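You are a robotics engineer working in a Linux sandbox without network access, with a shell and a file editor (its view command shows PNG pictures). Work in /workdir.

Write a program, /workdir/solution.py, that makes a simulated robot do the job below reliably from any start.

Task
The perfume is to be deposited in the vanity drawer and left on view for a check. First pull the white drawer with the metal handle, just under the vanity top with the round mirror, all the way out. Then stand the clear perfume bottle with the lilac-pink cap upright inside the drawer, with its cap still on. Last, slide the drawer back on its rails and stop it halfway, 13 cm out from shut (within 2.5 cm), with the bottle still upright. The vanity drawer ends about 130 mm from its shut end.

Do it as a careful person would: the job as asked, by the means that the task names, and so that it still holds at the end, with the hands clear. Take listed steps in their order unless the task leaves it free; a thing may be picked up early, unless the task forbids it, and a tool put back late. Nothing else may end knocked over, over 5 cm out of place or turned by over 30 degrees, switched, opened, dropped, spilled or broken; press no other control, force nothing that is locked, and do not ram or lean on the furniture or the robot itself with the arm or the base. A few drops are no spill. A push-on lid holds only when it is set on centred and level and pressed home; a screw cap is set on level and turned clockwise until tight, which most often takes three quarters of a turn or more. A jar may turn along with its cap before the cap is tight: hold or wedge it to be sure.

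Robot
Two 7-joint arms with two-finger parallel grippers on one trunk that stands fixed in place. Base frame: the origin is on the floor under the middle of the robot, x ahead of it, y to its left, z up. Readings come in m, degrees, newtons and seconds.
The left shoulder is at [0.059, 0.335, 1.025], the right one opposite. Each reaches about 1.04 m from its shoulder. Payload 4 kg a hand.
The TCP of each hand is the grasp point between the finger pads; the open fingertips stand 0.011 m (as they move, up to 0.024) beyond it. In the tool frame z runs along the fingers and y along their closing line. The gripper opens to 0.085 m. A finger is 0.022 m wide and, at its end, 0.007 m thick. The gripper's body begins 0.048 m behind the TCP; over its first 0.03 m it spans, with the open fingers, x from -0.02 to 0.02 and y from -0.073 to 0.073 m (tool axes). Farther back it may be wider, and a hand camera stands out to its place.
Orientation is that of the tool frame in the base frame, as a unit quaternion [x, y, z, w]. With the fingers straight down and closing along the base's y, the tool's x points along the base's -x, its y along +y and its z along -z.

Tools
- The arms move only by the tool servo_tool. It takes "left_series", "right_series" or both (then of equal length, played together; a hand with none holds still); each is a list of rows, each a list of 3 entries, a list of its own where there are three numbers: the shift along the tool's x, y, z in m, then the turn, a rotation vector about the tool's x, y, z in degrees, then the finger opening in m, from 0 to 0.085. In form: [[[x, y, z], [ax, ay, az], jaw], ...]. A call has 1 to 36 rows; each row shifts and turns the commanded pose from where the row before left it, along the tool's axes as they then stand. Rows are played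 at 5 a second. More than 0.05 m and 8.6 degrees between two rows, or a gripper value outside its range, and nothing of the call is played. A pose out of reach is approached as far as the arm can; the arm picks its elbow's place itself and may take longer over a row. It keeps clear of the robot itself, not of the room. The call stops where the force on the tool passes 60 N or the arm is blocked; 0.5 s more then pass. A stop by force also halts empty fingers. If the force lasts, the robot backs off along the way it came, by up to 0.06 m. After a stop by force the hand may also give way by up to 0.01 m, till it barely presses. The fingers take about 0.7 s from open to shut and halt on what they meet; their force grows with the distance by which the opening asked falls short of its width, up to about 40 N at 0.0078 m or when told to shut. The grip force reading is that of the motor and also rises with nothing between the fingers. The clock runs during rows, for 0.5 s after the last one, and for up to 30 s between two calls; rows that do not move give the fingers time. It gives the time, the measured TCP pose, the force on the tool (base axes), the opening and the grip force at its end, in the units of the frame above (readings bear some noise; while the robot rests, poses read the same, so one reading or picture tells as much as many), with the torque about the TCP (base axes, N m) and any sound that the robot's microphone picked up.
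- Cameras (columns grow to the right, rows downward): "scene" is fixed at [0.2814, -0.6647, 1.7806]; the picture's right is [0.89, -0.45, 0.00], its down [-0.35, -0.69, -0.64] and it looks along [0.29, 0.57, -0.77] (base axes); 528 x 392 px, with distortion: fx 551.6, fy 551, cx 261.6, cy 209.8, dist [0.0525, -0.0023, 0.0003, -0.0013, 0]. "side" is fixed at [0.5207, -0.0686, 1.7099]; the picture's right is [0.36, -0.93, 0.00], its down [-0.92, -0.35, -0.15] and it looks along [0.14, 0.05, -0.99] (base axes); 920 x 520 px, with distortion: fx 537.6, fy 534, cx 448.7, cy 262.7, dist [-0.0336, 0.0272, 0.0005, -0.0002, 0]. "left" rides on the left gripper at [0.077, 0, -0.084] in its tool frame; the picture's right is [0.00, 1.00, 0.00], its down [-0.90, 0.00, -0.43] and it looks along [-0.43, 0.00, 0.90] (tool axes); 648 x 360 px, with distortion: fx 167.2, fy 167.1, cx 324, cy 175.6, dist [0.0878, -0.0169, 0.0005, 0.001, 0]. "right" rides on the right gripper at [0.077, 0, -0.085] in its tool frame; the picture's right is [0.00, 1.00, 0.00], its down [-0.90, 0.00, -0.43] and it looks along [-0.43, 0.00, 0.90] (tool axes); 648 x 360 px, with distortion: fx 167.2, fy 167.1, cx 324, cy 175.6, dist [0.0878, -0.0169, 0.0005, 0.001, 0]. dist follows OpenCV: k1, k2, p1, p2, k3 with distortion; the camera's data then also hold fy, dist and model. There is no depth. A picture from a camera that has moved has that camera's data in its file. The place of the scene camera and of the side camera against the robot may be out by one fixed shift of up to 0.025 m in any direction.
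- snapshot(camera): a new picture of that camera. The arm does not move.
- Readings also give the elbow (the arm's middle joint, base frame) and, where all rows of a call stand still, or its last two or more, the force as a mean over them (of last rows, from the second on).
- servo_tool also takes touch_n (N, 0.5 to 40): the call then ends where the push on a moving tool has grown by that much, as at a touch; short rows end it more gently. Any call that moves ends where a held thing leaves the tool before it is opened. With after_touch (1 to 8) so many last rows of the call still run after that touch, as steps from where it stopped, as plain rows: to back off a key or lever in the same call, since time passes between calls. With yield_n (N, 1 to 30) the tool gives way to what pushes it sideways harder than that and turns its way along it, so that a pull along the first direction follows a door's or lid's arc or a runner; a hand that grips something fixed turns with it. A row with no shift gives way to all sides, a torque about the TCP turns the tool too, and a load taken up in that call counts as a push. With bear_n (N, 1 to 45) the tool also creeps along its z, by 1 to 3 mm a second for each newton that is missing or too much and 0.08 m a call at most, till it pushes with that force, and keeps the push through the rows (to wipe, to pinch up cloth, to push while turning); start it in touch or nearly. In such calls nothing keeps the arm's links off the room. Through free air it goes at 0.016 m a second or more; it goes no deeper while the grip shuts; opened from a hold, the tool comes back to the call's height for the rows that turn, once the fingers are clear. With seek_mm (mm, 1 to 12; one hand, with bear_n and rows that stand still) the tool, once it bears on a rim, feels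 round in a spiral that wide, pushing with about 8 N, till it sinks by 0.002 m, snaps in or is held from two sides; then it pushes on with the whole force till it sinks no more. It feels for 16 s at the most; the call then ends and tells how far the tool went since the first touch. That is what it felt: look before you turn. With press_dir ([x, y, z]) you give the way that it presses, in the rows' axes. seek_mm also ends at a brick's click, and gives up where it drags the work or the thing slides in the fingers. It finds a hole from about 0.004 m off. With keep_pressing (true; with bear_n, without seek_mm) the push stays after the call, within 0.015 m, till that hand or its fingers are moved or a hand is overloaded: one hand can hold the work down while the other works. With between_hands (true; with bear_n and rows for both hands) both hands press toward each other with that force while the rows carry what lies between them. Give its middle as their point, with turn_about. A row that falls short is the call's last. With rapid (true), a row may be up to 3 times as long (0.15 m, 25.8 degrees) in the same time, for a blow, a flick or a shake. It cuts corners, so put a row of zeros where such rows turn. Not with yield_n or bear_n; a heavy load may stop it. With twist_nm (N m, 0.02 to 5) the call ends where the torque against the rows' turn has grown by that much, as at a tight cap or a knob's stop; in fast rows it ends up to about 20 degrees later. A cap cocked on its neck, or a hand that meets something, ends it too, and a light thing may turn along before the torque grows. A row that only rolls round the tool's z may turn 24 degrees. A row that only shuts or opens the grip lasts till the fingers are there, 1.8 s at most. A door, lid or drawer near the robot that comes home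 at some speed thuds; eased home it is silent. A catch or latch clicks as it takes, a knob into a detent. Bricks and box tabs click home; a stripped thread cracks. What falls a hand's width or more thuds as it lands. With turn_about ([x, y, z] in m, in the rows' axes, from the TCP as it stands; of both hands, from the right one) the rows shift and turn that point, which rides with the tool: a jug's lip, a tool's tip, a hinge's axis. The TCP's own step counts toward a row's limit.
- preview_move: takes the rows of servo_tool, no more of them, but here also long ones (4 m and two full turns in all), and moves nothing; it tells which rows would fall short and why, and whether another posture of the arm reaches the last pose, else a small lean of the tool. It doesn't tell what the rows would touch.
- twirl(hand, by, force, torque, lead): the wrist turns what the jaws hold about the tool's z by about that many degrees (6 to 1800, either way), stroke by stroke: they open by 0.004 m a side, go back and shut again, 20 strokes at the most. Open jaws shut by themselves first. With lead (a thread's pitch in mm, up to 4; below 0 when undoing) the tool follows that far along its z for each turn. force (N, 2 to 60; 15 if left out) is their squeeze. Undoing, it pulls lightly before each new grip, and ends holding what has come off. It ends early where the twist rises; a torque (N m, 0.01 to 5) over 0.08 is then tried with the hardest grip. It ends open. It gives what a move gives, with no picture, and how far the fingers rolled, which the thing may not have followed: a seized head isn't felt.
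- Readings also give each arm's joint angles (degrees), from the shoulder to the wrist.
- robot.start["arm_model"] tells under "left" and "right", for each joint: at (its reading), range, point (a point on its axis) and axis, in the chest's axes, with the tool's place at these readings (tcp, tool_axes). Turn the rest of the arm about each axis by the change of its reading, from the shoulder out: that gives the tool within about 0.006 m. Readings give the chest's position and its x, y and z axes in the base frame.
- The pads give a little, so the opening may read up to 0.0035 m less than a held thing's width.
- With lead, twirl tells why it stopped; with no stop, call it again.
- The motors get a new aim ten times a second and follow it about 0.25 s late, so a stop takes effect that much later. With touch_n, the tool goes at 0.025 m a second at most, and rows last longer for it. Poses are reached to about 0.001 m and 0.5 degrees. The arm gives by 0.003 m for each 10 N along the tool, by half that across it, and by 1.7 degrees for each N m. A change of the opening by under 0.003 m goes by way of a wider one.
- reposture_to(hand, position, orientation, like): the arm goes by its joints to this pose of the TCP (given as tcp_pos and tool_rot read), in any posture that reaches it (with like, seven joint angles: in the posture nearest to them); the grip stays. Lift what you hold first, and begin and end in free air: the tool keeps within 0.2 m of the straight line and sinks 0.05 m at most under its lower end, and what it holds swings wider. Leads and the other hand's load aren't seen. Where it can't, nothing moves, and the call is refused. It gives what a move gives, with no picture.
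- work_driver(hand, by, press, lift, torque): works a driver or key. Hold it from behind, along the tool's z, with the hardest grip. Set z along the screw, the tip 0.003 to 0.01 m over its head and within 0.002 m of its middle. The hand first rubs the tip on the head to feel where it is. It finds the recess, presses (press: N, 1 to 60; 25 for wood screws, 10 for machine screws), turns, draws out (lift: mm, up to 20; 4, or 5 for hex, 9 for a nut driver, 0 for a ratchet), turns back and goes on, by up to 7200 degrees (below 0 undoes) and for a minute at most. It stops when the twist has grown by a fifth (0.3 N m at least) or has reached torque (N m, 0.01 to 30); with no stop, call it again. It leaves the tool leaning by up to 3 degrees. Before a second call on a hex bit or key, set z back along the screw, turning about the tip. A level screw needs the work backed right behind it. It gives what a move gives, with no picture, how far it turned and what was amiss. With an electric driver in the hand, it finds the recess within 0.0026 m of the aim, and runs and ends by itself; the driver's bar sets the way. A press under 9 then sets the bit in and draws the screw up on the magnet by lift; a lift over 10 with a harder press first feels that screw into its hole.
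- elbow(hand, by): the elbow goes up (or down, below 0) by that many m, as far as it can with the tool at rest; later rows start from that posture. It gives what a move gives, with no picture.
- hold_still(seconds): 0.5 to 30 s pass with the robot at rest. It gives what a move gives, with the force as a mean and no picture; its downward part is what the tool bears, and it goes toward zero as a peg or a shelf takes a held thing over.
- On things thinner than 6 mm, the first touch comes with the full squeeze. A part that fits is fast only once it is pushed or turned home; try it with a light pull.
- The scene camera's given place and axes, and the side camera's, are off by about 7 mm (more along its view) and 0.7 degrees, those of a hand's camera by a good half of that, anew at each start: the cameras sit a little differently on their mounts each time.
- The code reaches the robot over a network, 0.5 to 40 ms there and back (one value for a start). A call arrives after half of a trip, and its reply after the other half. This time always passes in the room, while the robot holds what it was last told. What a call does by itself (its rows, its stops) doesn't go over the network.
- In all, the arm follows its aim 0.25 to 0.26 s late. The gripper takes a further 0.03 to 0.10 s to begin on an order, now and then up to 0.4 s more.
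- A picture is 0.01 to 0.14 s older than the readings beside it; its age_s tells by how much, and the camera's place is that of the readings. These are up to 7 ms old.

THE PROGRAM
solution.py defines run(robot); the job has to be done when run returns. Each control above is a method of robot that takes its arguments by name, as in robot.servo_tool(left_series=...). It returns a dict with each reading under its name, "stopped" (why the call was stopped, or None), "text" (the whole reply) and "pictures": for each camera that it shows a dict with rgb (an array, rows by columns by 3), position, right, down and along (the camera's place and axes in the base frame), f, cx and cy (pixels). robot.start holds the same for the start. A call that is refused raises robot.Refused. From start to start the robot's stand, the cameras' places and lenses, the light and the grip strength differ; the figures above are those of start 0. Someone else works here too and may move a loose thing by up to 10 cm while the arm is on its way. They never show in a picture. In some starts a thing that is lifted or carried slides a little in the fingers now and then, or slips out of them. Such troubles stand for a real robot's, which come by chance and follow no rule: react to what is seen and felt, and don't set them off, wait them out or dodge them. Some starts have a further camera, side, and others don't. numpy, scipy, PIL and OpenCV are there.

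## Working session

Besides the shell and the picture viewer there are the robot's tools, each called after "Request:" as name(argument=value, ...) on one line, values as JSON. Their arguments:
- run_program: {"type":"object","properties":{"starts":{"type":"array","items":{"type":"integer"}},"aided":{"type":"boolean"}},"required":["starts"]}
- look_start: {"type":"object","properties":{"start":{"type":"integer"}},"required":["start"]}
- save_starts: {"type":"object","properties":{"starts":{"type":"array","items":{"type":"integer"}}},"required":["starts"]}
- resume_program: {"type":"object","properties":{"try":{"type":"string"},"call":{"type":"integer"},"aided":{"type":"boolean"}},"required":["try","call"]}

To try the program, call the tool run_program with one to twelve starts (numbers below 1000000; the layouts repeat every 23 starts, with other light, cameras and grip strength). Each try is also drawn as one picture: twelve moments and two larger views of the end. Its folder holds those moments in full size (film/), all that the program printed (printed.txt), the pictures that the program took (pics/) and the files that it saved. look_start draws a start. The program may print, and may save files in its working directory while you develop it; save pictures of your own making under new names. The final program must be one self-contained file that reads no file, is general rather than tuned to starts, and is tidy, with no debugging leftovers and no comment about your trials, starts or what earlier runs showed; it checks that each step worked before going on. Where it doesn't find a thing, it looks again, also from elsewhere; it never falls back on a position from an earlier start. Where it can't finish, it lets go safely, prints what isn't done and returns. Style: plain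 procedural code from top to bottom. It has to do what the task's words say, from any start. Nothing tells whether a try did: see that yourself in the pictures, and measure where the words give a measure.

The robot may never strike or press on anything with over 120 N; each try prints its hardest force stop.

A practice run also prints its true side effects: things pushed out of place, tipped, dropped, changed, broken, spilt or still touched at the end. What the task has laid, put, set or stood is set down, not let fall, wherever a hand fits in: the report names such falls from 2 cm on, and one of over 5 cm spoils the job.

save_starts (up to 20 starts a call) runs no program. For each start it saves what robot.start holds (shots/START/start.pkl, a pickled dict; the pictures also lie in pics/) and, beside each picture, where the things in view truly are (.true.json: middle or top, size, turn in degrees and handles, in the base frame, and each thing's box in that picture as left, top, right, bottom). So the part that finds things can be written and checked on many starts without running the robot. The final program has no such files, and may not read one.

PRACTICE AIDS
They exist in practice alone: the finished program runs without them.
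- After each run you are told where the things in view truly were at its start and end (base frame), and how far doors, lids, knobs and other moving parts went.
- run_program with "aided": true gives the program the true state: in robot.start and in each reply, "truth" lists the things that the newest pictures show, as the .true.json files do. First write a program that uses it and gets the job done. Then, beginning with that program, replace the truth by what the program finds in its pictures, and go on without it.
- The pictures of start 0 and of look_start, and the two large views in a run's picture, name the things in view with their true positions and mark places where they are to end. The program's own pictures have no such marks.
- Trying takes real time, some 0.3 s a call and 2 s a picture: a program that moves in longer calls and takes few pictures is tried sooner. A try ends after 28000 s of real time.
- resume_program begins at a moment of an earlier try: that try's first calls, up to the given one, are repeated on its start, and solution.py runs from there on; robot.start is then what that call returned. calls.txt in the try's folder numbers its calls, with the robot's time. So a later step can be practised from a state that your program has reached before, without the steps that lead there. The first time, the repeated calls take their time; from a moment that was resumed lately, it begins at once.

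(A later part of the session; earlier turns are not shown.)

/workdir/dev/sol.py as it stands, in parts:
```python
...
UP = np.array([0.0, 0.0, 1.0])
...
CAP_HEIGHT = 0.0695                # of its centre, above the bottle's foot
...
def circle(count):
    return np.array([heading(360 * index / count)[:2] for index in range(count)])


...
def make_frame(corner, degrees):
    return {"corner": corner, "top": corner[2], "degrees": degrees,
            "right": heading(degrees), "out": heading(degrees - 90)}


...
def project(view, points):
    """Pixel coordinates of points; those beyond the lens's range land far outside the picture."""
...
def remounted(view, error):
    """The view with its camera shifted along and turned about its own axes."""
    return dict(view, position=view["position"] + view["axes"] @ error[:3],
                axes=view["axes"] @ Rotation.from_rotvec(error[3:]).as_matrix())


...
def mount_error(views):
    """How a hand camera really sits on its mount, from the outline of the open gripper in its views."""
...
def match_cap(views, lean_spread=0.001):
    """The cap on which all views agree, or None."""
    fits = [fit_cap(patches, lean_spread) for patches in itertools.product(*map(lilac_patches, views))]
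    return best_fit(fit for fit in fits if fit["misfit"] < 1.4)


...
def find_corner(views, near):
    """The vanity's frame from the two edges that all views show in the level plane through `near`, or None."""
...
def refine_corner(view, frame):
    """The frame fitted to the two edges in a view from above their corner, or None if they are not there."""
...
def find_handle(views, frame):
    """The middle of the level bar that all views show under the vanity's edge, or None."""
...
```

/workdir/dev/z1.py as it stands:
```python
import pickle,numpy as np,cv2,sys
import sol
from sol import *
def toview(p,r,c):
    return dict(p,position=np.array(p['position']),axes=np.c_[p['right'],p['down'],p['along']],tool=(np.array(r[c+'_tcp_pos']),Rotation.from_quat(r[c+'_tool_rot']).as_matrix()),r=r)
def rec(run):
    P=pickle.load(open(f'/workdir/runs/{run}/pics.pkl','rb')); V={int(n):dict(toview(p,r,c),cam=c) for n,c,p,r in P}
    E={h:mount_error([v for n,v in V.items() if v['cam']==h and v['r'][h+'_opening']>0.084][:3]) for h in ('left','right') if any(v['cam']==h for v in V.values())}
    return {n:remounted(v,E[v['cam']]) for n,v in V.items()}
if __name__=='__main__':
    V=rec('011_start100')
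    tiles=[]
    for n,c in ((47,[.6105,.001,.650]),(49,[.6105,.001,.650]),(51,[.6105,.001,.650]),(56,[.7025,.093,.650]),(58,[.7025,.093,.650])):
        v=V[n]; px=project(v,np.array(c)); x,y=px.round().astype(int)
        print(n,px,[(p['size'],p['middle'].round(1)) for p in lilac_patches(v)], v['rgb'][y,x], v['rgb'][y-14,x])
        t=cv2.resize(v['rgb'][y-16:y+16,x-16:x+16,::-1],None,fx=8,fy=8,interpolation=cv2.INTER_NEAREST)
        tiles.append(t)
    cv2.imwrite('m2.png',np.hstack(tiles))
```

Request:
run_program(starts=[200,201,202,203,204,205,206,207,208,209,210,211])

```text
start 200: the program ran to its end; ended at 95 s after 56 calls; force stops 0; side effects: none; picture: runs/015_start200/film.png
truly, at the start (base frame, m): vanity drawer middle [0.86, 0.232, 0.626], slid to 0.0 (shut 0.0, open 0.26); perfume bottle middle [0.824, 0.202, 0.788], turned -45.0 degrees; begun small amber bottle middle [0.598, 0.395, 0.784], turned -45.0 degrees; dropper teat middle [0.583, 0.338, 0.766], slid to -0.0 (shut 0.0, open 0.002); dropper teat middle [0.58, 0.34, 0.765], slid to -0.0 (shut 0.0, open 0.002); unused small amber bottle middle [0.655, 0.342, 0.784], turned 5.0 degrees; short dropper middle [0.607, 0.368, 0.765], turned -42.0 degrees; dropper teat middle [0.529, 0.365, 0.77], slid to -0.0 (shut 0.0, open 0.002); dropper teat middle [0.526, 0.368, 0.77], slid to -0.0 (shut 0.0, open 0.002); long dropper middle [0.572, 0.417, 0.763], turned -42.0 degrees; dropper teat middle [0.632, 0.29, 0.766], slid to -0.0 (shut 0.0, open 0.002); dropper teat middle [0.629, 0.292, 0.765], slid to -0.0 (shut 0.0, open 0.002); large amber bottle middle [0.547, 0.455, 0.811], turned -45.0 degrees; short dropper middle [0.656, 0.32, 0.765], turned -41.0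 degrees; unused small amber bottle middle [0.706, 0.29, 0.784], turned 55.0 degrees; dropper teat middle [0.691, 0.246, 0.765], slid to -0.0 (shut 0.0, open 0.002)
truly, at the end (base frame, m): vanity drawer middle [0.768, 0.14, 0.626], slid to 0.13 (shut 0.0, open 0.26); perfume bottle middle [0.704, 0.095, 0.614], turned -91.0 degrees; dropper teat middle [0.693, 0.243, 0.766], slid to -0.0 (shut 0.0, open 0.002); dropper teat middle [0.691, 0.246, 0.765], slid to -0.0 (shut 0.0, open 0.002); short dropper middle [0.72, 0.271, 0.765], turned -46.0 degrees; unused small amber bottle middle [0.706, 0.29, 0.784], turned 55.0 degrees; dropper teat middle [0.632, 0.29, 0.766], slid to -0.0 (shut 0.0, open 0.002); perfume cap middle [0.704, 0.095, 0.651], turned -91.0 degrees; short dropper middle [0.656, 0.32, 0.765], turned -41.0 degrees; unused small amber bottle middle [0.655, 0.342, 0.784], turned 5.0 degrees; dropper teat middle [0.583, 0.338, 0.766], slid to -0.0 (shut 0.0, open 0.002); short dropper middle [0.607, 0.368, 0.765], turned -42.0 degrees; begun small amber bottle middle [0.598, 0.395, 0.784], turned -45.0 degrees; long dropper middle [0.572, 0.417, 0.763], turned -42.0 degrees; large amber bottle middle [0.547, 0.455, 0.811], turned -45.0 degrees; dropper teat middle [0.902, -0.031, 0.885], slid to -0.0 (shut 0.0, open 0.002)
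truly, parts that move: vanity drawer slides from 0 (shut) to 260 (open) mm: 0 at the start, 0 to 259.9 on the way, 130 at the end; dropper teat slides from 0 (shut) to 2 (open) mm: -0 at the start, -0 to -0 on the way, -0 at the end
Done: the perfume stands in the drawer, which is 129 mm out.

start 201: the program ran to its end; ended at 92 s after 56 calls; force stops 0; side effects: none; picture: runs/015_start201/film.png
truly, at the start (base frame, m): vanity drawer middle [0.86, 0.232, 0.626], slid to 0.0 (shut 0.0, open 0.26); perfume bottle middle [0.824, 0.202, 0.788], turned -45.0 degrees; dropper teat middle [0.529, 0.365, 0.77], slid to -0.0 (shut 0.0, open 0.002); dropper teat middle [0.583, 0.338, 0.766], slid to -0.0 (shut 0.0, open 0.002); dropper teat middle [0.526, 0.368, 0.77], slid to -0.0 (shut 0.0, open 0.002); dropper teat middle [0.58, 0.34, 0.765], slid to -0.0 (shut 0.0, open 0.002); begun small amber bottle middle [0.598, 0.395, 0.784], turned -45.0 degrees; short dropper middle [0.607, 0.368, 0.765], turned -42.0 degrees; long dropper middle [0.572, 0.417, 0.763], turned -42.0 degrees; large amber bottle middle [0.547, 0.455, 0.811], turned -45.0 degrees; unused small amber bottle middle [0.655, 0.342, 0.784], turned 5.0 degrees; dropper teat middle [0.632, 0.29, 0.766], slid to -0.0 (shut 0.0, open 0.002); dropper teat middle [0.629, 0.292, 0.765], slid to -0.0 (shut 0.0, open 0.002); short dropper middle [0.656, 0.32, 0.765], turned -41.0 degrees; unused small amber bottle middle [0.706, 0.29, 0.784], turned 55.0 degrees; dropper teat middle [0.691, 0.246, 0.765], slid to -0.0 (shut 0.0, open 0.002)
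truly, at the end (base frame, m): vanity drawer middle [0.769, 0.141, 0.626], slid to 0.1291 (shut 0.0, open 0.26); perfume bottle middle [0.704, 0.103, 0.614], turned -90.0 degrees; dropper teat middle [0.693, 0.243, 0.766], slid to -0.0 (shut 0.0, open 0.002); dropper teat middle [0.691, 0.246, 0.765], slid to -0.0 (shut 0.0, open 0.002); short dropper middle [0.72, 0.271, 0.765], turned -46.0 degrees; unused small amber bottle middle [0.706, 0.29, 0.784], turned 55.0 degrees; dropper teat middle [0.632, 0.29, 0.766], slid to -0.0 (shut 0.0, open 0.002); short dropper middle [0.656, 0.32, 0.765], turned -41.0 degrees; perfume cap middle [0.704, 0.103, 0.651], turned -90.0 degrees; unused small amber bottle middle [0.655, 0.342, 0.784], turned 5.0 degrees; dropper teat middle [0.583, 0.338, 0.766], slid to -0.0 (shut 0.0, open 0.002); begun small amber bottle middle [0.598, 0.395, 0.784], turned -45.0 degrees; dropper teat middle [0.529, 0.365, 0.77], slid to -0.0 (shut 0.0, open 0.002); long dropper middle [0.572, 0.417, 0.763], turned -42.0 degrees; large amber bottle middle [0.547, 0.455, 0.811], turned -45.0 degrees; dropper teat middle [0.902, -0.031, 0.885], slid to -0.0 (shut 0.0, open 0.002)
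truly, parts that move: vanity drawer slides from 0 (shut) to 260 (open) mm: 0 at the start, 0 to 260 on the way, 129.1 at the end; dropper teat slides from 0 (shut) to 2 (open) mm: -0 at the start, -0 to -0 on the way, -0 at the end
Done: the perfume stands in the drawer, which is 129 mm out.

start 202: the program ran to its end; ended at 93 s after 56 calls; force stops 0; side effects: none; picture: runs/015_start202/film.png
truly, at the start (base frame, m): vanity drawer middle [0.86, 0.232, 0.626], slid to 0.0 (shut 0.0, open 0.26); perfume bottle middle [0.824, 0.202, 0.788], turned -45.0 degrees; dropper teat middle [0.529, 0.365, 0.77], slid to -0.0 (shut 0.0, open 0.002); dropper teat middle [0.526, 0.368, 0.77], slid to -0.0 (shut 0.0, open 0.002); dropper teat middle [0.583, 0.338, 0.766], slid to -0.0 (shut 0.0, open 0.002); long dropper middle [0.572, 0.417, 0.763], turned -42.0 degrees; short dropper middle [0.607, 0.368, 0.765], turned -42.0 degrees; dropper teat middle [0.632, 0.29, 0.766], slid to -0.0 (shut 0.0, open 0.002); large amber bottle middle [0.547, 0.455, 0.811], turned -45.0 degrees; begun small amber bottle middle [0.598, 0.395, 0.784], turned -45.0 degrees; short dropper middle [0.656, 0.32, 0.765], turned -41.0 degrees; unused small amber bottle middle [0.655, 0.342, 0.784], turned 5.0 degrees; unused small amber bottle middle [0.706, 0.29, 0.784], turned 55.0 degrees; dropper teat middle [0.693, 0.243, 0.766], slid to -0.0 (shut 0.0, open 0.002); short dropper middle [0.72, 0.271, 0.765], turned -46.0 degrees; perfume cap middle [0.824, 0.202, 0.825], turned -45.0 degrees
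truly, at the end (base frame, m): vanity drawer middle [0.768, 0.14, 0.626], slid to 0.1302 (shut 0.0, open 0.26); perfume bottle middle [0.703, 0.098, 0.614], turned -90.0 degrees; dropper teat middle [0.693, 0.243, 0.766], slid to -0.0 (shut 0.0, open 0.002); dropper teat middle [0.691, 0.246, 0.765], slid to -0.0 (shut 0.0, open 0.002); short dropper middle [0.72, 0.271, 0.765], turned -46.0 degrees; unused small amber bottle middle [0.706, 0.29, 0.784], turned 55.0 degrees; dropper teat middle [0.632, 0.29, 0.766], slid to -0.0 (shut 0.0, open 0.002); perfume cap middle [0.703, 0.098, 0.651], turned -90.0 degrees; short dropper middle [0.656, 0.32, 0.765], turned -41.0 degrees; unused small amber bottle middle [0.655, 0.342, 0.784], turned 5.0 degrees; short dropper middle [0.607, 0.368, 0.765], turned -42.0 degrees; begun small amber bottle middle [0.598, 0.395, 0.784], turned -45.0 degrees; long dropper middle [0.572, 0.417, 0.763], turned -42.0 degrees; large amber bottle middle [0.547, 0.455, 0.811], turned -45.0 degrees; dropper teat middle [0.902, -0.031, 0.885], slid to -0.0 (shut 0.0, open 0.002); labelled stock bottle's dropper middle [0.903, -0.033, 0.818], turned -50.0 degrees
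truly, parts that move: vanity drawer slides from 0 (shut) to 260 (open) mm: 0 at the start, 0 to 259.9 on the way, 130.2 at the end; dropper teat slides from 0 (shut) to 2 (open) mm: -0 at the start, -0 to -0 on the way, -0 at the end
Done: the perfume stands in the drawer, which is 129 mm out.

start 203: the program ran to its end; ended at 94 s after 56 calls; force stops 0; side effects: none; picture: runs/015_start203/film.png
truly, at the start (base frame, m): vanity drawer middle [0.86, 0.232, 0.626], slid to 0.0 (shut 0.0, open 0.26); perfume bottle middle [0.824, 0.202, 0.788], turned -45.0 degrees; dropper teat middle [0.529, 0.365, 0.77], slid to -0.0 (shut 0.0, open 0.002); dropper teat middle [0.526, 0.368, 0.77], slid to -0.0 (shut 0.0, open 0.002); dropper teat middle [0.583, 0.338, 0.766], slid to -0.0 (shut 0.0, open 0.002); dropper teat middle [0.58, 0.34, 0.765], slid to -0.0 (shut 0.0, open 0.002); long dropper middle [0.572, 0.417, 0.763], turned -42.0 degrees; short dropper middle [0.607, 0.368, 0.765], turned -42.0 degrees; large amber bottle middle [0.547, 0.455, 0.811], turned -45.0 degrees; begun small amber bottle middle [0.598, 0.395, 0.784], turned -45.0 degrees; dropper teat middle [0.632, 0.29, 0.766], slid to -0.0 (shut 0.0, open 0.002); dropper teat middle [0.629, 0.292, 0.765], slid to -0.0 (shut 0.0, open 0.002); short dropper middle [0.656, 0.32, 0.765], turned -41.0 degrees; unused small amber bottle middle [0.655, 0.342, 0.784], turned 5.0 degrees; unused small amber bottle middle [0.706, 0.29, 0.784], turned 55.0 degrees; dropper teat middle [0.691, 0.246, 0.765], slid to -0.0 (shut 0.0, open 0.002)
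truly, at the end (base frame, m): vanity drawer middle [0.768, 0.14, 0.626], slid to 0.1299 (shut 0.0, open 0.26); perfume bottle middle [0.702, 0.094, 0.614], turned -90.0 degrees; dropper teat middle [0.693, 0.243, 0.766], slid to -0.0 (shut 0.0, open 0.002); dropper teat middle [0.691, 0.246, 0.765], slid to -0.0 (shut 0.0, open 0.002); short dropper middle [0.72, 0.271, 0.765], turned -46.0 degrees; unused small amber bottle middle [0.706, 0.29, 0.784], turned 55.0 degrees; perfume cap middle [0.702, 0.094, 0.651], turned -90.0 degrees; dropper teat middle [0.632, 0.29, 0.766], slid to -0.0 (shut 0.0, open 0.002); dropper teat middle [0.629, 0.292, 0.765], slid to -0.0 (shut 0.0, open 0.002); short dropper middle [0.656, 0.32, 0.765], turned -41.0 degrees; unused small amber bottle middle [0.655, 0.342, 0.784], turned 5.0 degrees; dropper teat middle [0.583, 0.338, 0.766], slid to -0.0 (shut 0.0, open 0.002); dropper teat middle [0.58, 0.34, 0.765], slid to -0.0 (shut 0.0, open 0.002); short dropper middle [0.607, 0.368, 0.765], turned -42.0 degrees; begun small amber bottle middle [0.598, 0.395, 0.784], turned -45.0 degrees; dropper teat middle [0.529, 0.365, 0.77], slid to -0.0 (shut 0.0, open 0.002)
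truly, parts that move: vanity drawer slides from 0 (shut) to 260 (open) mm: 0 at the start, 0 to 260 on the way, 129.9 at the end; dropper teat slides from 0 (shut) to 2 (open) mm: -0 at the start, -0 to -0 on the way, -0 at the end
Done: the perfume stands in the drawer, which is 129 mm out.

start 204: the program ran to its end; ended at 90 s after 56 calls; force stops 0; side effects: none; picture: runs/015_start204/film.png
truly, at the start (base frame, m): vanity drawer middle [0.86, 0.232, 0.626], slid to 0.0 (shut 0.0, open 0.26); perfume bottle middle [0.824, 0.202, 0.788], turned -45.0 degrees; dropper teat middle [0.529, 0.365, 0.77], slid to -0.0 (shut 0.0, open 0.002); dropper teat middle [0.526, 0.368, 0.77], slid to -0.0 (shut 0.0, open 0.002); dropper teat middle [0.583, 0.338, 0.766], slid to -0.0 (shut 0.0, open 0.002); dropper teat middle [0.58, 0.34, 0.765], slid to -0.0 (shut 0.0, open 0.002); begun small amber bottle middle [0.598, 0.395, 0.784], turned -45.0 degrees; short dropper middle [0.607, 0.368, 0.765], turned -42.0 degrees; long dropper middle [0.572, 0.417, 0.763], turned -42.0 degrees; dropper teat middle [0.632, 0.29, 0.766], slid to -0.0 (shut 0.0, open 0.002); unused small amber bottle middle [0.655, 0.342, 0.784], turned 5.0 degrees; dropper teat middle [0.629, 0.292, 0.765], slid to -0.0 (shut 0.0, open 0.002); large amber bottle middle [0.547, 0.455, 0.811], turned -45.0 degrees; short dropper middle [0.656, 0.32, 0.765], turned -41.0 degrees; unused small amber bottle middle [0.706, 0.29, 0.784], turned 55.0 degrees; dropper teat middle [0.691, 0.246, 0.765], slid to -0.0 (shut 0.0, open 0.002)
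truly, at the end (base frame, m): vanity drawer middle [0.768, 0.14, 0.626], slid to 0.1309 (shut 0.0, open 0.26); perfume bottle middle [0.701, 0.094, 0.614], turned -90.0 degrees; vanity drawer top [0.781, 0.156, 0.581], turned -45.0 degrees; dropper teat middle [0.693, 0.243, 0.766], slid to -0.0 (shut 0.0, open 0.002); dropper teat middle [0.691, 0.246, 0.765], slid to -0.0 (shut 0.0, open 0.002); short dropper middle [0.72, 0.271, 0.765], turned -46.0 degrees; unused small amber bottle middle [0.706, 0.29, 0.784], turned 55.0 degrees; dropper teat middle [0.632, 0.29, 0.766], slid to -0.0 (shut 0.0, open 0.002); perfume cap middle [0.701, 0.094, 0.651], turned -90.0 degrees; dropper teat middle [0.629, 0.292, 0.765], slid to -0.0 (shut 0.0, open 0.002); short dropper middle [0.656, 0.32, 0.765], turned -41.0 degrees; unused small amber bottle middle [0.655, 0.342, 0.784], turned 5.0 degrees; dropper teat middle [0.583, 0.338, 0.766], slid to -0.0 (shut 0.0, open 0.002); dropper teat middle [0.58, 0.34, 0.765], slid to -0.0 (shut 0.0, open 0.002); short dropper middle [0.607, 0.368, 0.765], turned -42.0 degrees; begun small amber bottle middle [0.598, 0.395, 0.784], turned -45.0 degrees
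truly, parts that move: vanity drawer slides from 0 (shut) to 260 (open) mm: 0 at the start, 0 to 259.9 on the way, 130.9 at the end; dropper teat slides from 0 (shut) to 2 (open) mm: -0 at the start, -0 to -0 on the way, -0 at the end
Done: the perfume stands in the drawer, which is 130 mm out.

start 205: the program ran to its end; ended at 91 s after 56 calls; force stops 0; side effects: none; picture: runs/015_start205/film.png
truly, at the start (base frame, m): vanity drawer middle [0.86, 0.232, 0.626], slid to 0.0 (shut 0.0, open 0.26); perfume bottle middle [0.824, 0.202, 0.788], turned -45.0 degrees; dropper teat middle [0.529, 0.365, 0.77], slid to -0.0 (shut 0.0, open 0.002); dropper teat middle [0.526, 0.368, 0.77], slid to -0.0 (shut 0.0, open 0.002); dropper teat middle [0.583, 0.338, 0.766], slid to -0.0 (shut 0.0, open 0.002); long dropper middle [0.572, 0.417, 0.763], turned -42.0 degrees; short dropper middle [0.607, 0.368, 0.765], turned -42.0 degrees; large amber bottle middle [0.547, 0.455, 0.811], turned -45.0 degrees; begun small amber bottle middle [0.598, 0.395, 0.784], turned -45.0 degrees; dropper teat middle [0.632, 0.29, 0.766], slid to -0.0 (shut 0.0, open 0.002); unused small amber bottle middle [0.655, 0.342, 0.784], turned 5.0 degrees; short dropper middle [0.656, 0.32, 0.765], turned -41.0 degrees; unused small amber bottle middle [0.706, 0.29, 0.784], turned 55.0 degrees; dropper teat middle [0.693, 0.243, 0.766], slid to -0.0 (shut 0.0, open 0.002); short dropper middle [0.72, 0.271, 0.765], turned -46.0 degrees; balm pot middle [0.649, 0.636, 1.09], turned -45.0 degrees
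truly, at the end (base frame, m): vanity drawer middle [0.768, 0.14, 0.626], slid to 0.1308 (shut 0.0, open 0.26); perfume bottle middle [0.705, 0.091, 0.614], turned -90.0 degrees; dropper teat middle [0.693, 0.243, 0.766], slid to -0.0 (shut 0.0, open 0.002); short dropper middle [0.72, 0.271, 0.765], turned -46.0 degrees; unused small amber bottle middle [0.706, 0.29, 0.784], turned 55.0 degrees; dropper teat middle [0.632, 0.29, 0.766], slid to -0.0 (shut 0.0, open 0.002); perfume cap middle [0.705, 0.091, 0.651], turned -90.0 degrees; short dropper middle [0.656, 0.32, 0.765], turned -41.0 degrees; unused small amber bottle middle [0.655, 0.342, 0.784], turned 5.0 degrees; dropper teat middle [0.583, 0.338, 0.766], slid to -0.0 (shut 0.0, open 0.002); short dropper middle [0.607, 0.368, 0.765], turned -42.0 degrees; begun small amber bottle middle [0.598, 0.395, 0.784], turned -45.0 degrees; dropper teat middle [0.529, 0.365, 0.77], slid to -0.0 (shut 0.0, open 0.002); dropper teat middle [0.526, 0.368, 0.77], slid to -0.0 (shut 0.0, open 0.002); long dropper middle [0.572, 0.417, 0.763], turned -42.0 degrees; dropper teat middle [0.902, -0.031, 0.885], slid to -0.0 (shut 0.0, open 0.002)
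truly, parts that move: vanity drawer slides from 0 (shut) to 260 (open) mm: 0 at the start, 0 to 260 on the way, 130.8 at the end; dropper teat slides from 0 (shut) to 2 (open) mm: -0 at the start, -0 to -0 on the way, -0 at the end
Done: the perfume stands in the drawer, which is 130 mm out.

start 206: the program ran to its end; ended at 91 s after 56 calls; force stops 0; side effects: none; picture: runs/015_start206/film.png
truly, at the start (base frame, m): vanity drawer middle [0.86, 0.232, 0.626], slid to 0.0 (shut 0.0, open 0.26); perfume bottle middle [0.824, 0.202, 0.788], turned -45.0 degrees; dropper teat middle [0.583, 0.338, 0.766], slid to -0.0 (shut 0.0, open 0.002); dropper teat middle [0.58, 0.34, 0.765], slid to -0.0 (shut 0.0, open 0.002); dropper teat middle [0.529, 0.365, 0.77], slid to -0.0 (shut 0.0, open 0.002); dropper teat middle [0.526, 0.368, 0.77], slid to -0.0 (shut 0.0, open 0.002); dropper teat middle [0.632, 0.29, 0.766], slid to -0.0 (shut 0.0, open 0.002); dropper teat middle [0.629, 0.292, 0.765], slid to -0.0 (shut 0.0, open 0.002); short dropper middle [0.607, 0.368, 0.765], turned -42.0 degrees; begun small amber bottle middle [0.598, 0.395, 0.784], turned -45.0 degrees; unused small amber bottle middle [0.655, 0.342, 0.784], turned 5.0 degrees; short dropper middle [0.656, 0.32, 0.765], turned -41.0 degrees; long dropper middle [0.572, 0.416, 0.763], turned -42.0 degrees; large amber bottle middle [0.547, 0.455, 0.811], turned -45.0 degrees; unused small amber bottle middle [0.706, 0.289, 0.784], turned 55.0 degrees; dropper teat middle [0.691, 0.245, 0.765], slid to -0.0 (shut 0.0, open 0.002)
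truly, at the end (base frame, m): vanity drawer middle [0.768, 0.139, 0.626], slid to 0.1309 (shut 0.0, open 0.26); perfume bottle middle [0.702, 0.102, 0.614], turned -90.0 degrees; dropper teat middle [0.693, 0.243, 0.766], slid to -0.0 (shut 0.0, open 0.002); dropper teat middle [0.691, 0.245, 0.765], slid to -0.0 (shut 0.0, open 0.002); short dropper middle [0.72, 0.271, 0.765], turned -46.0 degrees; unused small amber bottle middle [0.706, 0.289, 0.784], turned 55.0 degrees; dropper teat middle [0.632, 0.29, 0.766], slid to -0.0 (shut 0.0, open 0.002); perfume cap middle [0.702, 0.102, 0.651], turned -90.0 degrees; short dropper middle [0.656, 0.32, 0.765], turned -41.0 degrees; unused small amber bottle middle [0.655, 0.342, 0.784], turned 5.0 degrees; dropper teat middle [0.583, 0.338, 0.766], slid to -0.0 (shut 0.0, open 0.002); dropper teat middle [0.58, 0.34, 0.765], slid to -0.0 (shut 0.0, open 0.002); begun small amber bottle middle [0.598, 0.395, 0.784], turned -45.0 degrees; dropper teat middle [0.529, 0.365, 0.77], slid to -0.0 (shut 0.0, open 0.002); dropper teat middle [0.526, 0.368, 0.77], slid to -0.0 (shut 0.0, open 0.002); long dropper middle [0.572, 0.416, 0.763], turned -42.0 degrees
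truly, parts that move: vanity drawer slides from 0 (shut) to 260 (open) mm: 0 at the start, 0 to 259.9 on the way, 130.9 at the end; dropper teat slides from 0 (shut) to 2 (open) mm: -0 at the start, -0 to -0 on the way, -0 at the end
Done: the perfume stands in the drawer, which is 129 mm out.

start 207: the program ran to its end; ended at 89 s after 56 calls; force stops 0; side effects: none; picture: runs/015_start207/film.png
truly, at the start (base frame, m): vanity drawer middle [0.896, 0.126, 0.626], slid to 0.0 (shut 0.0, open 0.26); perfume bottle middle [0.859, 0.096, 0.788], turned -45.0 degrees; dropper teat middle [0.564, 0.259, 0.77], slid to -0.0 (shut 0.0, open 0.002); dropper teat middle [0.561, 0.262, 0.77], slid to -0.0 (shut 0.0, open 0.002); dropper teat middle [0.618, 0.232, 0.766], slid to -0.0 (shut 0.0, open 0.002); dropper teat middle [0.615, 0.234, 0.765], slid to -0.0 (shut 0.0, open 0.002); long dropper middle [0.607, 0.311, 0.763], turned -42.0 degrees; short dropper middle [0.643, 0.262, 0.765], turned -42.0 degrees; begun small amber bottle middle [0.633, 0.289, 0.784], turned -45.0 degrees; large amber bottle middle [0.583, 0.349, 0.811], turned -45.0 degrees; dropper teat middle [0.665, 0.186, 0.765], slid to -0.0 (shut 0.0, open 0.002); dropper teat middle [0.667, 0.184, 0.766], slid to -0.0 (shut 0.0, open 0.002); short dropper middle [0.692, 0.214, 0.765], turned -41.0 degrees; unused small amber bottle middle [0.69, 0.236, 0.784], turned 5.0 degrees; unused small amber bottle middle [0.741, 0.184, 0.784], turned 55.0 degrees; dropper teat middle [0.726, 0.14, 0.765], slid to -0.0 (shut 0.0, open 0.002)
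truly, at the end (base frame, m): vanity drawer middle [0.803, 0.033, 0.626], slid to 0.1315 (shut 0.0, open 0.26); perfume bottle middle [0.737, -0.011, 0.614], turned -91.0 degrees; vanity drawer top [0.816, 0.049, 0.581], turned -45.0 degrees; dropper teat middle [0.729, 0.137, 0.766], slid to -0.0 (shut 0.0, open 0.002); dropper teat middle [0.726, 0.14, 0.765], slid to -0.0 (shut 0.0, open 0.002); short dropper middle [0.755, 0.165, 0.765], turned -46.0 degrees; unused small amber bottle middle [0.741, 0.184, 0.784], turned 55.0 degrees; dropper teat middle [0.667, 0.184, 0.766], slid to -0.0 (shut 0.0, open 0.002); perfume cap middle [0.737, -0.011, 0.651], turned -91.0 degrees; short dropper middle [0.692, 0.214, 0.765], turned -41.0 degrees; unused small amber bottle middle [0.69, 0.236, 0.784], turned 5.0 degrees; dropper teat middle [0.618, 0.232, 0.766], slid to -0.0 (shut 0.0, open 0.002); short dropper middle [0.643, 0.262, 0.765], turned -42.0 degrees; begun small amber bottle middle [0.633, 0.289, 0.784], turned -45.0 degrees; dropper teat middle [0.564, 0.259, 0.77], slid to -0.0 (shut 0.0, open 0.002); long dropper middle [0.607, 0.311, 0.763], turned -42.0 degrees
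truly, parts that move: vanity drawer slides from 0 (shut) to 260 (open) mm: 0 at the start, 0 to 259.7 on the way, 131.5 at the end; dropper teat slides from 0 (shut) to 2 (open) mm: -0 at the start, -0 to -0 on the way, -0 at the end
Done: the perfume stands in the drawer, which is 131 mm out.

start 208: the program ran to its end; ended at 90 s after 56 calls; force stops 0; side effects: none; picture: runs/015_start208/film.png
truly, at the start (base frame, m): vanity drawer middle [0.895, 0.197, 0.626], slid to 0.0 (shut 0.0, open 0.26); perfume bottle middle [0.859, 0.167, 0.788], turned -45.0 degrees; dropper teat middle [0.561, 0.333, 0.77], slid to -0.0 (shut 0.0, open 0.002); dropper teat middle [0.564, 0.33, 0.77], slid to -0.0 (shut 0.0, open 0.002); large amber bottle middle [0.583, 0.42, 0.811], turned -45.0 degrees; long dropper middle [0.607, 0.381, 0.763], turned -42.0 degrees; begun small amber bottle middle [0.633, 0.36, 0.784], turned -45.0 degrees; dropper teat middle [0.618, 0.303, 0.766], slid to -0.0 (shut 0.0, open 0.002); dropper teat middle [0.615, 0.305, 0.765], slid to -0.0 (shut 0.0, open 0.002); short dropper middle [0.642, 0.333, 0.765], turned -42.0 degrees; unused small amber bottle middle [0.69, 0.307, 0.784], turned 5.0 degrees; dropper teat middle [0.665, 0.257, 0.765], slid to -0.0 (shut 0.0, open 0.002); dropper teat middle [0.667, 0.255, 0.766], slid to -0.0 (shut 0.0, open 0.002); short dropper middle [0.692, 0.285, 0.765], turned -41.0 degrees; unused small amber bottle middle [0.741, 0.254, 0.784], turned 55.0 degrees; dropper teat middle [0.726, 0.21, 0.765], slid to -0.0 (shut 0.0, open 0.002)
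truly, at the end (base frame, m): vanity drawer middle [0.802, 0.104, 0.626], slid to 0.1319 (shut 0.0, open 0.26); perfume bottle middle [0.738, 0.062, 0.614], turned -90.0 degrees; dropper teat middle [0.728, 0.208, 0.766], slid to -0.0 (shut 0.0, open 0.002); dropper teat middle [0.726, 0.21, 0.765], slid to -0.0 (shut 0.0, open 0.002); short dropper middle [0.755, 0.236, 0.765], turned -46.0 degrees; unused small amber bottle middle [0.741, 0.254, 0.784], turned 55.0 degrees; dropper teat middle [0.667, 0.255, 0.766], slid to -0.0 (shut 0.0, open 0.002); dropper teat middle [0.665, 0.257, 0.765], slid to -0.0 (shut 0.0, open 0.002); perfume cap middle [0.738, 0.062, 0.651], turned -90.0 degrees; short dropper middle [0.692, 0.285, 0.765], turned -41.0 degrees; unused small amber bottle middle [0.69, 0.307, 0.784], turned 5.0 degrees; dropper teat middle [0.618, 0.303, 0.766], slid to -0.0 (shut 0.0, open 0.002); dropper teat middle [0.615, 0.305, 0.765], slid to -0.0 (shut 0.0, open 0.002); short dropper middle [0.642, 0.333, 0.765], turned -42.0 degrees; begun small amber bottle middle [0.633, 0.36, 0.784], turned -45.0 degrees; dropper teat middle [0.564, 0.33, 0.77], slid to -0.0 (shut 0.0, open 0.002)
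truly, parts that move: vanity drawer slides from 0 (shut) to 260 (open) mm: 0 at the start, 0 to 260 on the way, 131.9 at the end; dropper teat slides from 0 (shut) to 2 (open) mm: -0 at the start, -0 to -0 on the way, -0 at the end
Done: the perfume stands in the drawer, which is 129 mm out.

start 209: the program ran to its end; ended at 92 s after 56 calls; force stops 0; side effects: none; picture: runs/015_start209/film.png
truly, at the start (base frame, m): vanity drawer middle [0.86, 0.232, 0.626], slid to 0.0 (shut 0.0, open 0.26); perfume bottle middle [0.824, 0.202, 0.788], turned -45.0 degrees; dropper teat middle [0.529, 0.365, 0.77], slid to -0.0 (shut 0.0, open 0.002); dropper teat middle [0.583, 0.338, 0.766], slid to -0.0 (shut 0.0, open 0.002); dropper teat middle [0.526, 0.368, 0.77], slid to -0.0 (shut 0.0, open 0.002); dropper teat middle [0.58, 0.34, 0.765], slid to -0.0 (shut 0.0, open 0.002); begun small amber bottle middle [0.598, 0.395, 0.784], turned -45.0 degrees; short dropper middle [0.607, 0.368, 0.765], turned -42.0 degrees; unused small amber bottle middle [0.655, 0.342, 0.784], turned 5.0 degrees; dropper teat middle [0.632, 0.29, 0.766], slid to -0.0 (shut 0.0, open 0.002); long dropper middle [0.572, 0.417, 0.763], turned -42.0 degrees; dropper teat middle [0.629, 0.292, 0.765], slid to -0.0 (shut 0.0, open 0.002); large amber bottle middle [0.547, 0.455, 0.811], turned -45.0 degrees; short dropper middle [0.656, 0.32, 0.765], turned -41.0 degrees; unused small amber bottle middle [0.706, 0.29, 0.784], turned 55.0 degrees; dropper teat middle [0.691, 0.246, 0.765], slid to -0.0 (shut 0.0, open 0.002)
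truly, at the end (base frame, m): vanity drawer middle [0.767, 0.14, 0.626], slid to 0.131 (shut 0.0, open 0.26); perfume bottle middle [0.702, 0.098, 0.614], turned -90.0 degrees; dropper teat middle [0.693, 0.243, 0.766], slid to -0.0 (shut 0.0, open 0.002); dropper teat middle [0.691, 0.246, 0.765], slid to -0.0 (shut 0.0, open 0.002); short dropper middle [0.72, 0.271, 0.765], turned -46.0 degrees; unused small amber bottle middle [0.706, 0.29, 0.784], turned 55.0 degrees; dropper teat middle [0.632, 0.29, 0.766], slid to -0.0 (shut 0.0, open 0.002); perfume cap middle [0.702, 0.098, 0.651], turned -90.0 degrees; short dropper middle [0.656, 0.32, 0.765], turned -41.0 degrees; unused small amber bottle middle [0.655, 0.342, 0.784], turned 5.0 degrees; begun small amber bottle middle [0.598, 0.395, 0.784], turned -45.0 degrees; dropper teat middle [0.529, 0.365, 0.77], slid to -0.0 (shut 0.0, open 0.002); long dropper middle [0.572, 0.417, 0.763], turned -42.0 degrees; large amber bottle middle [0.547, 0.455, 0.811], turned -45.0 degrees; dropper teat middle [0.902, -0.031, 0.885], slid to -0.0 (shut 0.0, open 0.002); dropper teat middle [0.904, -0.034, 0.885], slid to -0.0 (shut 0.0, open 0.002)
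truly, parts that move: vanity drawer slides from 0 (shut) to 260 (open) mm: 0 at the start, 0 to 260 on the way, 131 at the end; dropper teat slides from 0 (shut) to 2 (open) mm: -0 at the start, -0 to -0 on the way, -0 at the end
Done: the perfume stands in the drawer, which is 131 mm out.

start 210: the program ran to its end; ended at 94 s after 56 calls; force stops 0; side effects: none; picture: runs/015_start210/film.png
truly, at the start (base frame, m): vanity drawer middle [0.896, 0.126, 0.626], slid to 0.0 (shut 0.0, open 0.26); perfume bottle middle [0.859, 0.096, 0.788], turned -45.0 degrees; dropper teat middle [0.561, 0.262, 0.77], slid to -0.0 (shut 0.0, open 0.002); large amber bottle middle [0.583, 0.349, 0.811], turned -45.0 degrees; long dropper middle [0.607, 0.311, 0.763], turned -42.0 degrees; dropper teat middle [0.618, 0.232, 0.766], slid to -0.0 (shut 0.0, open 0.002); dropper teat middle [0.615, 0.234, 0.765], slid to -0.0 (shut 0.0, open 0.002); begun small amber bottle middle [0.633, 0.289, 0.784], turned -45.0 degrees; short dropper middle [0.643, 0.262, 0.765], turned -42.0 degrees; dropper teat middle [0.665, 0.186, 0.765], slid to -0.0 (shut 0.0, open 0.002); dropper teat middle [0.667, 0.184, 0.766], slid to -0.0 (shut 0.0, open 0.002); unused small amber bottle middle [0.69, 0.236, 0.784], turned 5.0 degrees; short dropper middle [0.692, 0.214, 0.765], turned -41.0 degrees; unused small amber bottle middle [0.741, 0.184, 0.784], turned 55.0 degrees; dropper teat middle [0.726, 0.14, 0.765], slid to -0.0 (shut 0.0, open 0.002); dropper teat middle [0.729, 0.137, 0.766], slid to -0.0 (shut 0.0, open 0.002)
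truly, at the end (base frame, m): vanity drawer middle [0.803, 0.034, 0.626], slid to 0.1305 (shut 0.0, open 0.26); perfume bottle middle [0.738, -0.011, 0.614], turned -90.0 degrees; vanity drawer top [0.816, 0.05, 0.581], turned -45.0 degrees; dropper teat middle [0.729, 0.137, 0.766], slid to -0.0 (shut 0.0, open 0.002); dropper teat middle [0.726, 0.14, 0.765], slid to -0.0 (shut 0.0, open 0.002); short dropper middle [0.755, 0.165, 0.765], turned -46.0 degrees; unused small amber bottle middle [0.741, 0.184, 0.784], turned 55.0 degrees; perfume cap middle [0.738, -0.011, 0.651], turned -90.0 degrees; dropper teat middle [0.667, 0.184, 0.766], slid to -0.0 (shut 0.0, open 0.002); short dropper middle [0.692, 0.214, 0.765], turned -41.0 degrees; unused small amber bottle middle [0.69, 0.236, 0.784], turned 5.0 degrees; dropper teat middle [0.618, 0.232, 0.766], slid to -0.0 (shut 0.0, open 0.002); short dropper middle [0.643, 0.262, 0.765], turned -42.0 degrees; begun small amber bottle middle [0.633, 0.289, 0.784], turned -45.0 degrees; dropper teat middle [0.564, 0.259, 0.77], slid to -0.0 (shut 0.0, open 0.002); long dropper middle [0.607, 0.311, 0.763], turned -42.0 degrees
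truly, parts that move: vanity drawer slides from 0 (shut) to 260 (open) mm: 0 at the start, 0 to 259.9 on the way, 130.5 at the end; dropper teat slides from 0 (shut) to 2 (open) mm: -0 at the start, -0 to -0 on the way, -0 at the end
Done: the perfume stands in the drawer, which is 129 mm out.

start 211: the program ran to its end; ended at 29 s after 17 calls; force stops 0; side effects: none; picture: runs/015_start211/film.png
truly, at the start (base frame, m): vanity drawer middle [0.895, 0.197, 0.626], slid to 0.0 (shut 0.0, open 0.26); perfume bottle middle [0.859, 0.167, 0.788], turned -45.0 degrees; dropper teat middle [0.618, 0.303, 0.766], slid to -0.0 (shut 0.0, open 0.002); dropper teat middle [0.615, 0.305, 0.765], slid to -0.0 (shut 0.0, open 0.002); dropper teat middle [0.564, 0.33, 0.77], slid to -0.0 (shut 0.0, open 0.002); dropper teat middle [0.561, 0.333, 0.77], slid to -0.0 (shut 0.0, open 0.002); dropper teat middle [0.667, 0.255, 0.766], slid to -0.0 (shut 0.0, open 0.002); dropper teat middle [0.665, 0.257, 0.765], slid to -0.0 (shut 0.0, open 0.002); short dropper middle [0.642, 0.333, 0.765], turned -42.0 degrees; begun small amber bottle middle [0.633, 0.36, 0.784], turned -45.0 degrees; unused small amber bottle middle [0.69, 0.307, 0.784], turned 5.0 degrees; short dropper middle [0.692, 0.285, 0.765], turned -41.0 degrees; long dropper middle [0.607, 0.381, 0.763], turned -42.0 degrees; large amber bottle middle [0.583, 0.42, 0.811], turned -45.0 degrees; unused small amber bottle middle [0.741, 0.254, 0.784], turned 55.0 degrees; dropper teat middle [0.726, 0.21, 0.765], slid to -0.0 (shut 0.0, open 0.002)
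truly, at the end (base frame, m): vanity drawer middle [0.895, 0.197, 0.626], slid to 0.0 (shut 0.0, open 0.26); perfume bottle middle [0.859, 0.167, 0.788], turned -45.0 degrees; perfume cap middle [0.859, 0.167, 0.825], turned -45.0 degrees; dropper teat middle [0.937, -0.067, 0.885], slid to -0.0 (shut 0.0, open 0.002); dropper teat middle [0.94, -0.07, 0.885], slid to -0.0 (shut 0.0, open 0.002); dropper teat middle [0.728, 0.208, 0.766], slid to -0.0 (shut 0.0, open 0.002); labelled stock bottle's dropper middle [0.938, -0.068, 0.818], turned -50.0 degrees; short dropper middle [0.755, 0.236, 0.765], turned -46.0 degrees; large labelled serum bottle middle [0.938, -0.068, 0.811], turned -50.0 degrees; unused small amber bottle middle [0.741, 0.254, 0.784], turned 55.0 degrees; dropper teat middle [0.942, -0.164, 0.765], slid to -0.0 (shut 0.0, open 0.002); spare dropper middle [0.969, -0.137, 0.765], turned -42.0 degrees; dropper teat middle [0.944, -0.167, 0.766], slid to -0.0 (shut 0.0, open 0.002); short dropper middle [0.692, 0.285, 0.765], turned -41.0 degrees; dropper teat middle [1.024, -0.076, 0.885], slid to -0.0 (shut 0.0, open 0.002); unused small amber bottle middle [0.69, 0.307, 0.784], turned 5.0 degrees
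truly, parts that move: vanity drawer slides from 0 (shut) to 260 (open) mm: 0 at the start, 0 to 0 on the way, 0 at the end; dropper teat slides from 0 (shut) to 2 (open) mm: -0 at the start, -0 to -0 on the way, -0 at the end
Stopped because the right arm was stopped on its way (stopped in row 5 (right hand): the arm was blocked (hand on something outside); the commanded pose is now the measured one). Not done: pulling the drawer out; standing the perfume in it; leaving it halfway out.
```

```bash
cd /workdir && cut -c1-200 runs/015_start211/calls.txt; ls runs/015_start211/pics runs/015_start211/film
```

```text
1 1.4 s servo_tool
2 2.7 s servo_tool
3 9.7 s reposture_to
4 10.8 s servo_tool
5 10.8 s snapshot
6 13.1 s servo_tool
7 13.1 s snapshot
8 17.8 s servo_tool
9 17.8 s snapshot
10 21.9 s servo_tool
11 23.5 s servo_tool
12 23.5 s snapshot
13 24.6 s servo_tool
14 24.6 s snapshot
15 25.5 s servo_tool
16 25.5 s snapshot
17 28.6 s servo_tool
runs/015_start211/film:
00_0s.png
01_0s.png
02_10s.png
03_10s.png
04_18s.png
05_18s.png
06_23s.png
07_23s.png
08_29s.png
09_29s.png
10_29s.png
11_29s.png

runs/015_start211/pics:
000_left.json
000_left.png
000_right.json
000_right.png
000_scene.json
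000_scene.png
000_side.json
000_side.png
006_left.json
006_left.png
008_left.json
008_left.png
011_left.json
011_left.png
015_right.json
015_right.png
017_right.json
017_right.png
019_right.json
019_right.png
```

View /workdir/runs/015_start211/film.png

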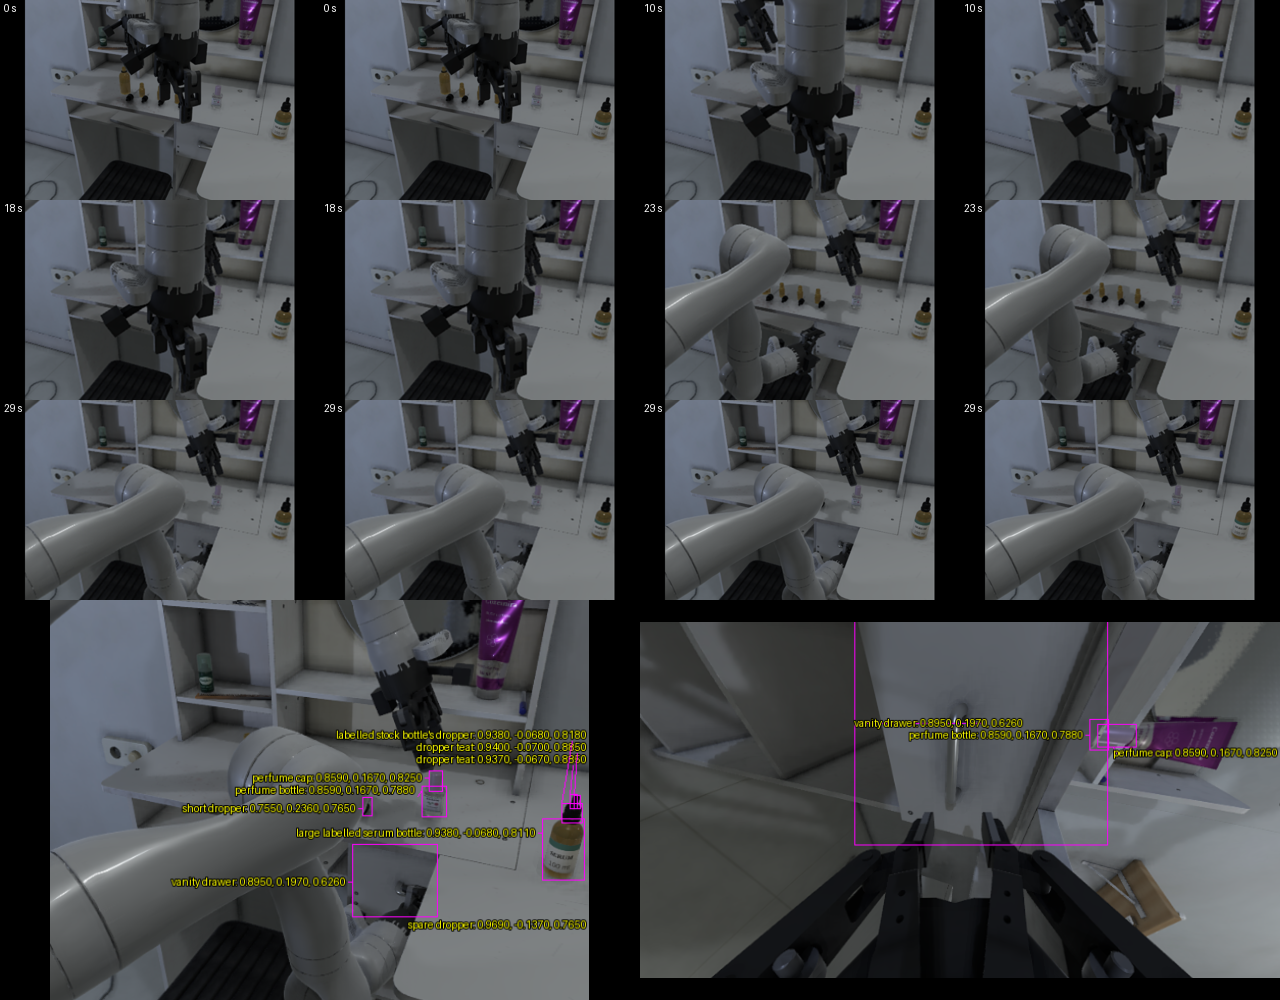

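```bash
cd /workdir/dev && cat ../runs/015_start211/pics/015_right.json; echo; cat > off.py <<'E'
import json,glob,numpy as np,cv2,sol
from sol import *
from PIL import Image
np.set_printoptions(precision=4,suppress=True,linewidth=170)
def load(run):
    out={'left':[],'right':[]}
    for f in sorted(glob.glob(f'/workdir/runs/{run}/pics/*.json')):
        cam=f.split('_')[-1][:-5]
        if cam not in out: continue
        j=json.load(open(f)); v=dict(j,rgb=np.array(Image.open(f[:-5]+'.png').convert('RGB')),position=np.array(j['position']),axes=np.c_[j['right'],j['down'],j['along']],name=f.split('/')[-1][:3])
        # tool pose from the nominal mount
        A=np.c_[[0,1,0],[-0.9,0,-0.43],[-0.43,0,0.9]].astype(float); U,_,W=np.linalg.svd(A); A=U@W
        out[cam].append(v)
    return out
E
python - <<'E'
import pickle,numpy as np
from z1 import *
np.set_printoptions(precision=4,suppress=True,linewidth=170)
for run in ('011_start100','011_start101','011_start102'):
    P=pickle.load(open(f'/workdir/runs/{run}/pics.pkl','rb'))
    for n,c,p,r in P[2:4]:
        v=toview(p,r,c); pl,T=v['tool']; print(run,c,T.T@(v['position']-pl),(T.T@v['axes']).ravel(),v['f'])
E
```

```text
{"position": [0.5314, 0.0702, 0.7523], "right": [0.2287, 0.1083, 0.9675], "down": [0.0114, -0.994, 0.1085], "along": [0.9735, -0.0138, -0.2285], "f": 167.2, "cx": 324.0, "cy": 175.6, "fy": 167.1, "dist": [0.0878, -0.0169, 0.0005, 0.001, 0], "model": "radial", "age_s": 0.047}
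011_start100 left [ 0.0776  0.0004 -0.0847] [-0.0004 -0.9031 -0.4294  1.      0.     -0.001   0.0008 -0.4294  0.9031] 167.2
011_start100 right [ 0.0773 -0.0002 -0.085 ] [ 0.002  -0.9026 -0.4304  1.      0.0013  0.0019 -0.001  -0.4305  0.9026] 167.2
011_start101 left [ 0.0777  0.     -0.0845] [ 0.0011 -0.9035 -0.4286  1.      0.0022 -0.0021  0.0028 -0.4286  0.9035] 167.2
011_start101 right [ 0.0774  0.0003 -0.0847] [-0.0005 -0.903  -0.4297  0.9999 -0.0005  0.0002 -0.0005 -0.4297  0.9029] 167.2
011_start102 left [ 0.0763  0.0006 -0.085 ] [ 0.0006 -0.9025 -0.4308  1.      0.0012 -0.0013  0.0016 -0.4307  0.9025] 167.2
011_start102 right [ 0.0769  0.     -0.0841] [-0.0005 -0.9025 -0.4306  1.     -0.0007  0.0003 -0.0006 -0.4306  0.9025] 167.2
```

```bash
cd /workdir/dev && cat > off.py <<'E'
import json,glob,numpy as np,cv2,sol
from sol import *
from PIL import Image
np.set_printoptions(precision=4,suppress=True,linewidth=170)
M=np.array([[0,-.9027,-.4302],[1,0,0],[0,-.4302,.9027]]); MP=np.array([.0772,0,-.0847])
def load(run):
    out={'left':[],'right':[]}
    for f in sorted(glob.glob(f'/workdir/runs/{run}/pics/*.json')):
        cam=f.split('_')[-1][:-5]; name=f.split('/')[-1][:3]
        if cam not in out or name=='000' or 'true' in f: continue
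        j=json.load(open(f)); v=dict(j,rgb=np.array(Image.open(f[:-5]+'.png').convert('RGB')),position=np.array(j['position']),axes=np.c_[j['right'],j['down'],j['along']],name=name)
        T=v['axes']@M.T; v['tool']=(v['position']-T@MP,T); out[cam].append(v)
    return out
def survey_off(run):
    V=load(run); L=V['left'][:3]; R=V['right'][:3]
    e=mount_error(L[:2]); vs=[remounted(v,e) for v in L[:2]]; cap=match_cap(vs); fr=find_corner(vs,cap['centre']-CAP_HEIGHT*UP)
    e=mount_error(L); vs=[remounted(v,e) for v in L]; c=(match_cap(vs) or cap)['centre']
    fr=refine_corner(vs[-1],make_frame(np.r_[fr['corner'][:2],c[2]-CAP_HEIGHT],fr['degrees']))
    er=mount_error(R)
    return fr,[remounted(v,er) for v in R],er
if __name__=='__main__':
    fr,R,er=survey_off('015_start211'); h=find_handle(R,fr); B=np.c_[fr['right'],fr['out'],UP]
    print(fr['corner'],fr['degrees'],er,h,(h-fr['corner'])@B)
    ims=[]
    for v in R:
        im=v['rgb'][:,:,::-1].astype(float); im=np.clip(im*220/np.percentile(im,98),0,255).astype('u1').copy()
        for p in project(v,np.linspace(h-.045*fr['right'],h+.045*fr['right'],10)): cv2.circle(im,tuple(p.round().astype(int)),1,(0,255,0),-1)
        ims.append(im)
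    cv2.imwrite('m2.png',np.hstack(ims))
E
python off.py; grep -h -A0 "find_handle\|refine_corner" ../runs/011_start10[3-7]/log.txt
```

```text
[0.7972 0.0468 0.755 ] -44.493544397900735 [ 0.0024  0.0023 -0.0097  0.0034 -0.0032 -0.0027] [ 0.8621 -0.0555  0.699 ] [ 0.118   0.0275 -0.056 ]
> refine_corner {'corner': [0.762, 0.0827, 0.7558], 'degrees': -44.6316}
--
> find_handle [0.7505, 0.1081, 0.6548]
--
> refine_corner {'corner': [0.7969, -0.0219, 0.7544], 'degrees': -44.5044}
--
> find_handle [0.7822, 0.0031, 0.6554]
--
> refine_corner {'corner': [0.7972, 0.0468, 0.7537], 'degrees': -44.0264}
--
> find_handle [0.7872, 0.0739, 0.6527]
--
> refine_corner {'corner': [0.7622, 0.0823, 0.755], 'degrees': -44.8377}
--
> find_handle [0.7494, 0.1091, 0.654]
--
> refine_corner {'corner': [0.7969, 0.0473, 0.7546], 'degrees': -44.3889}
--
> find_handle [0.7885, 0.0731, 0.6546]
```

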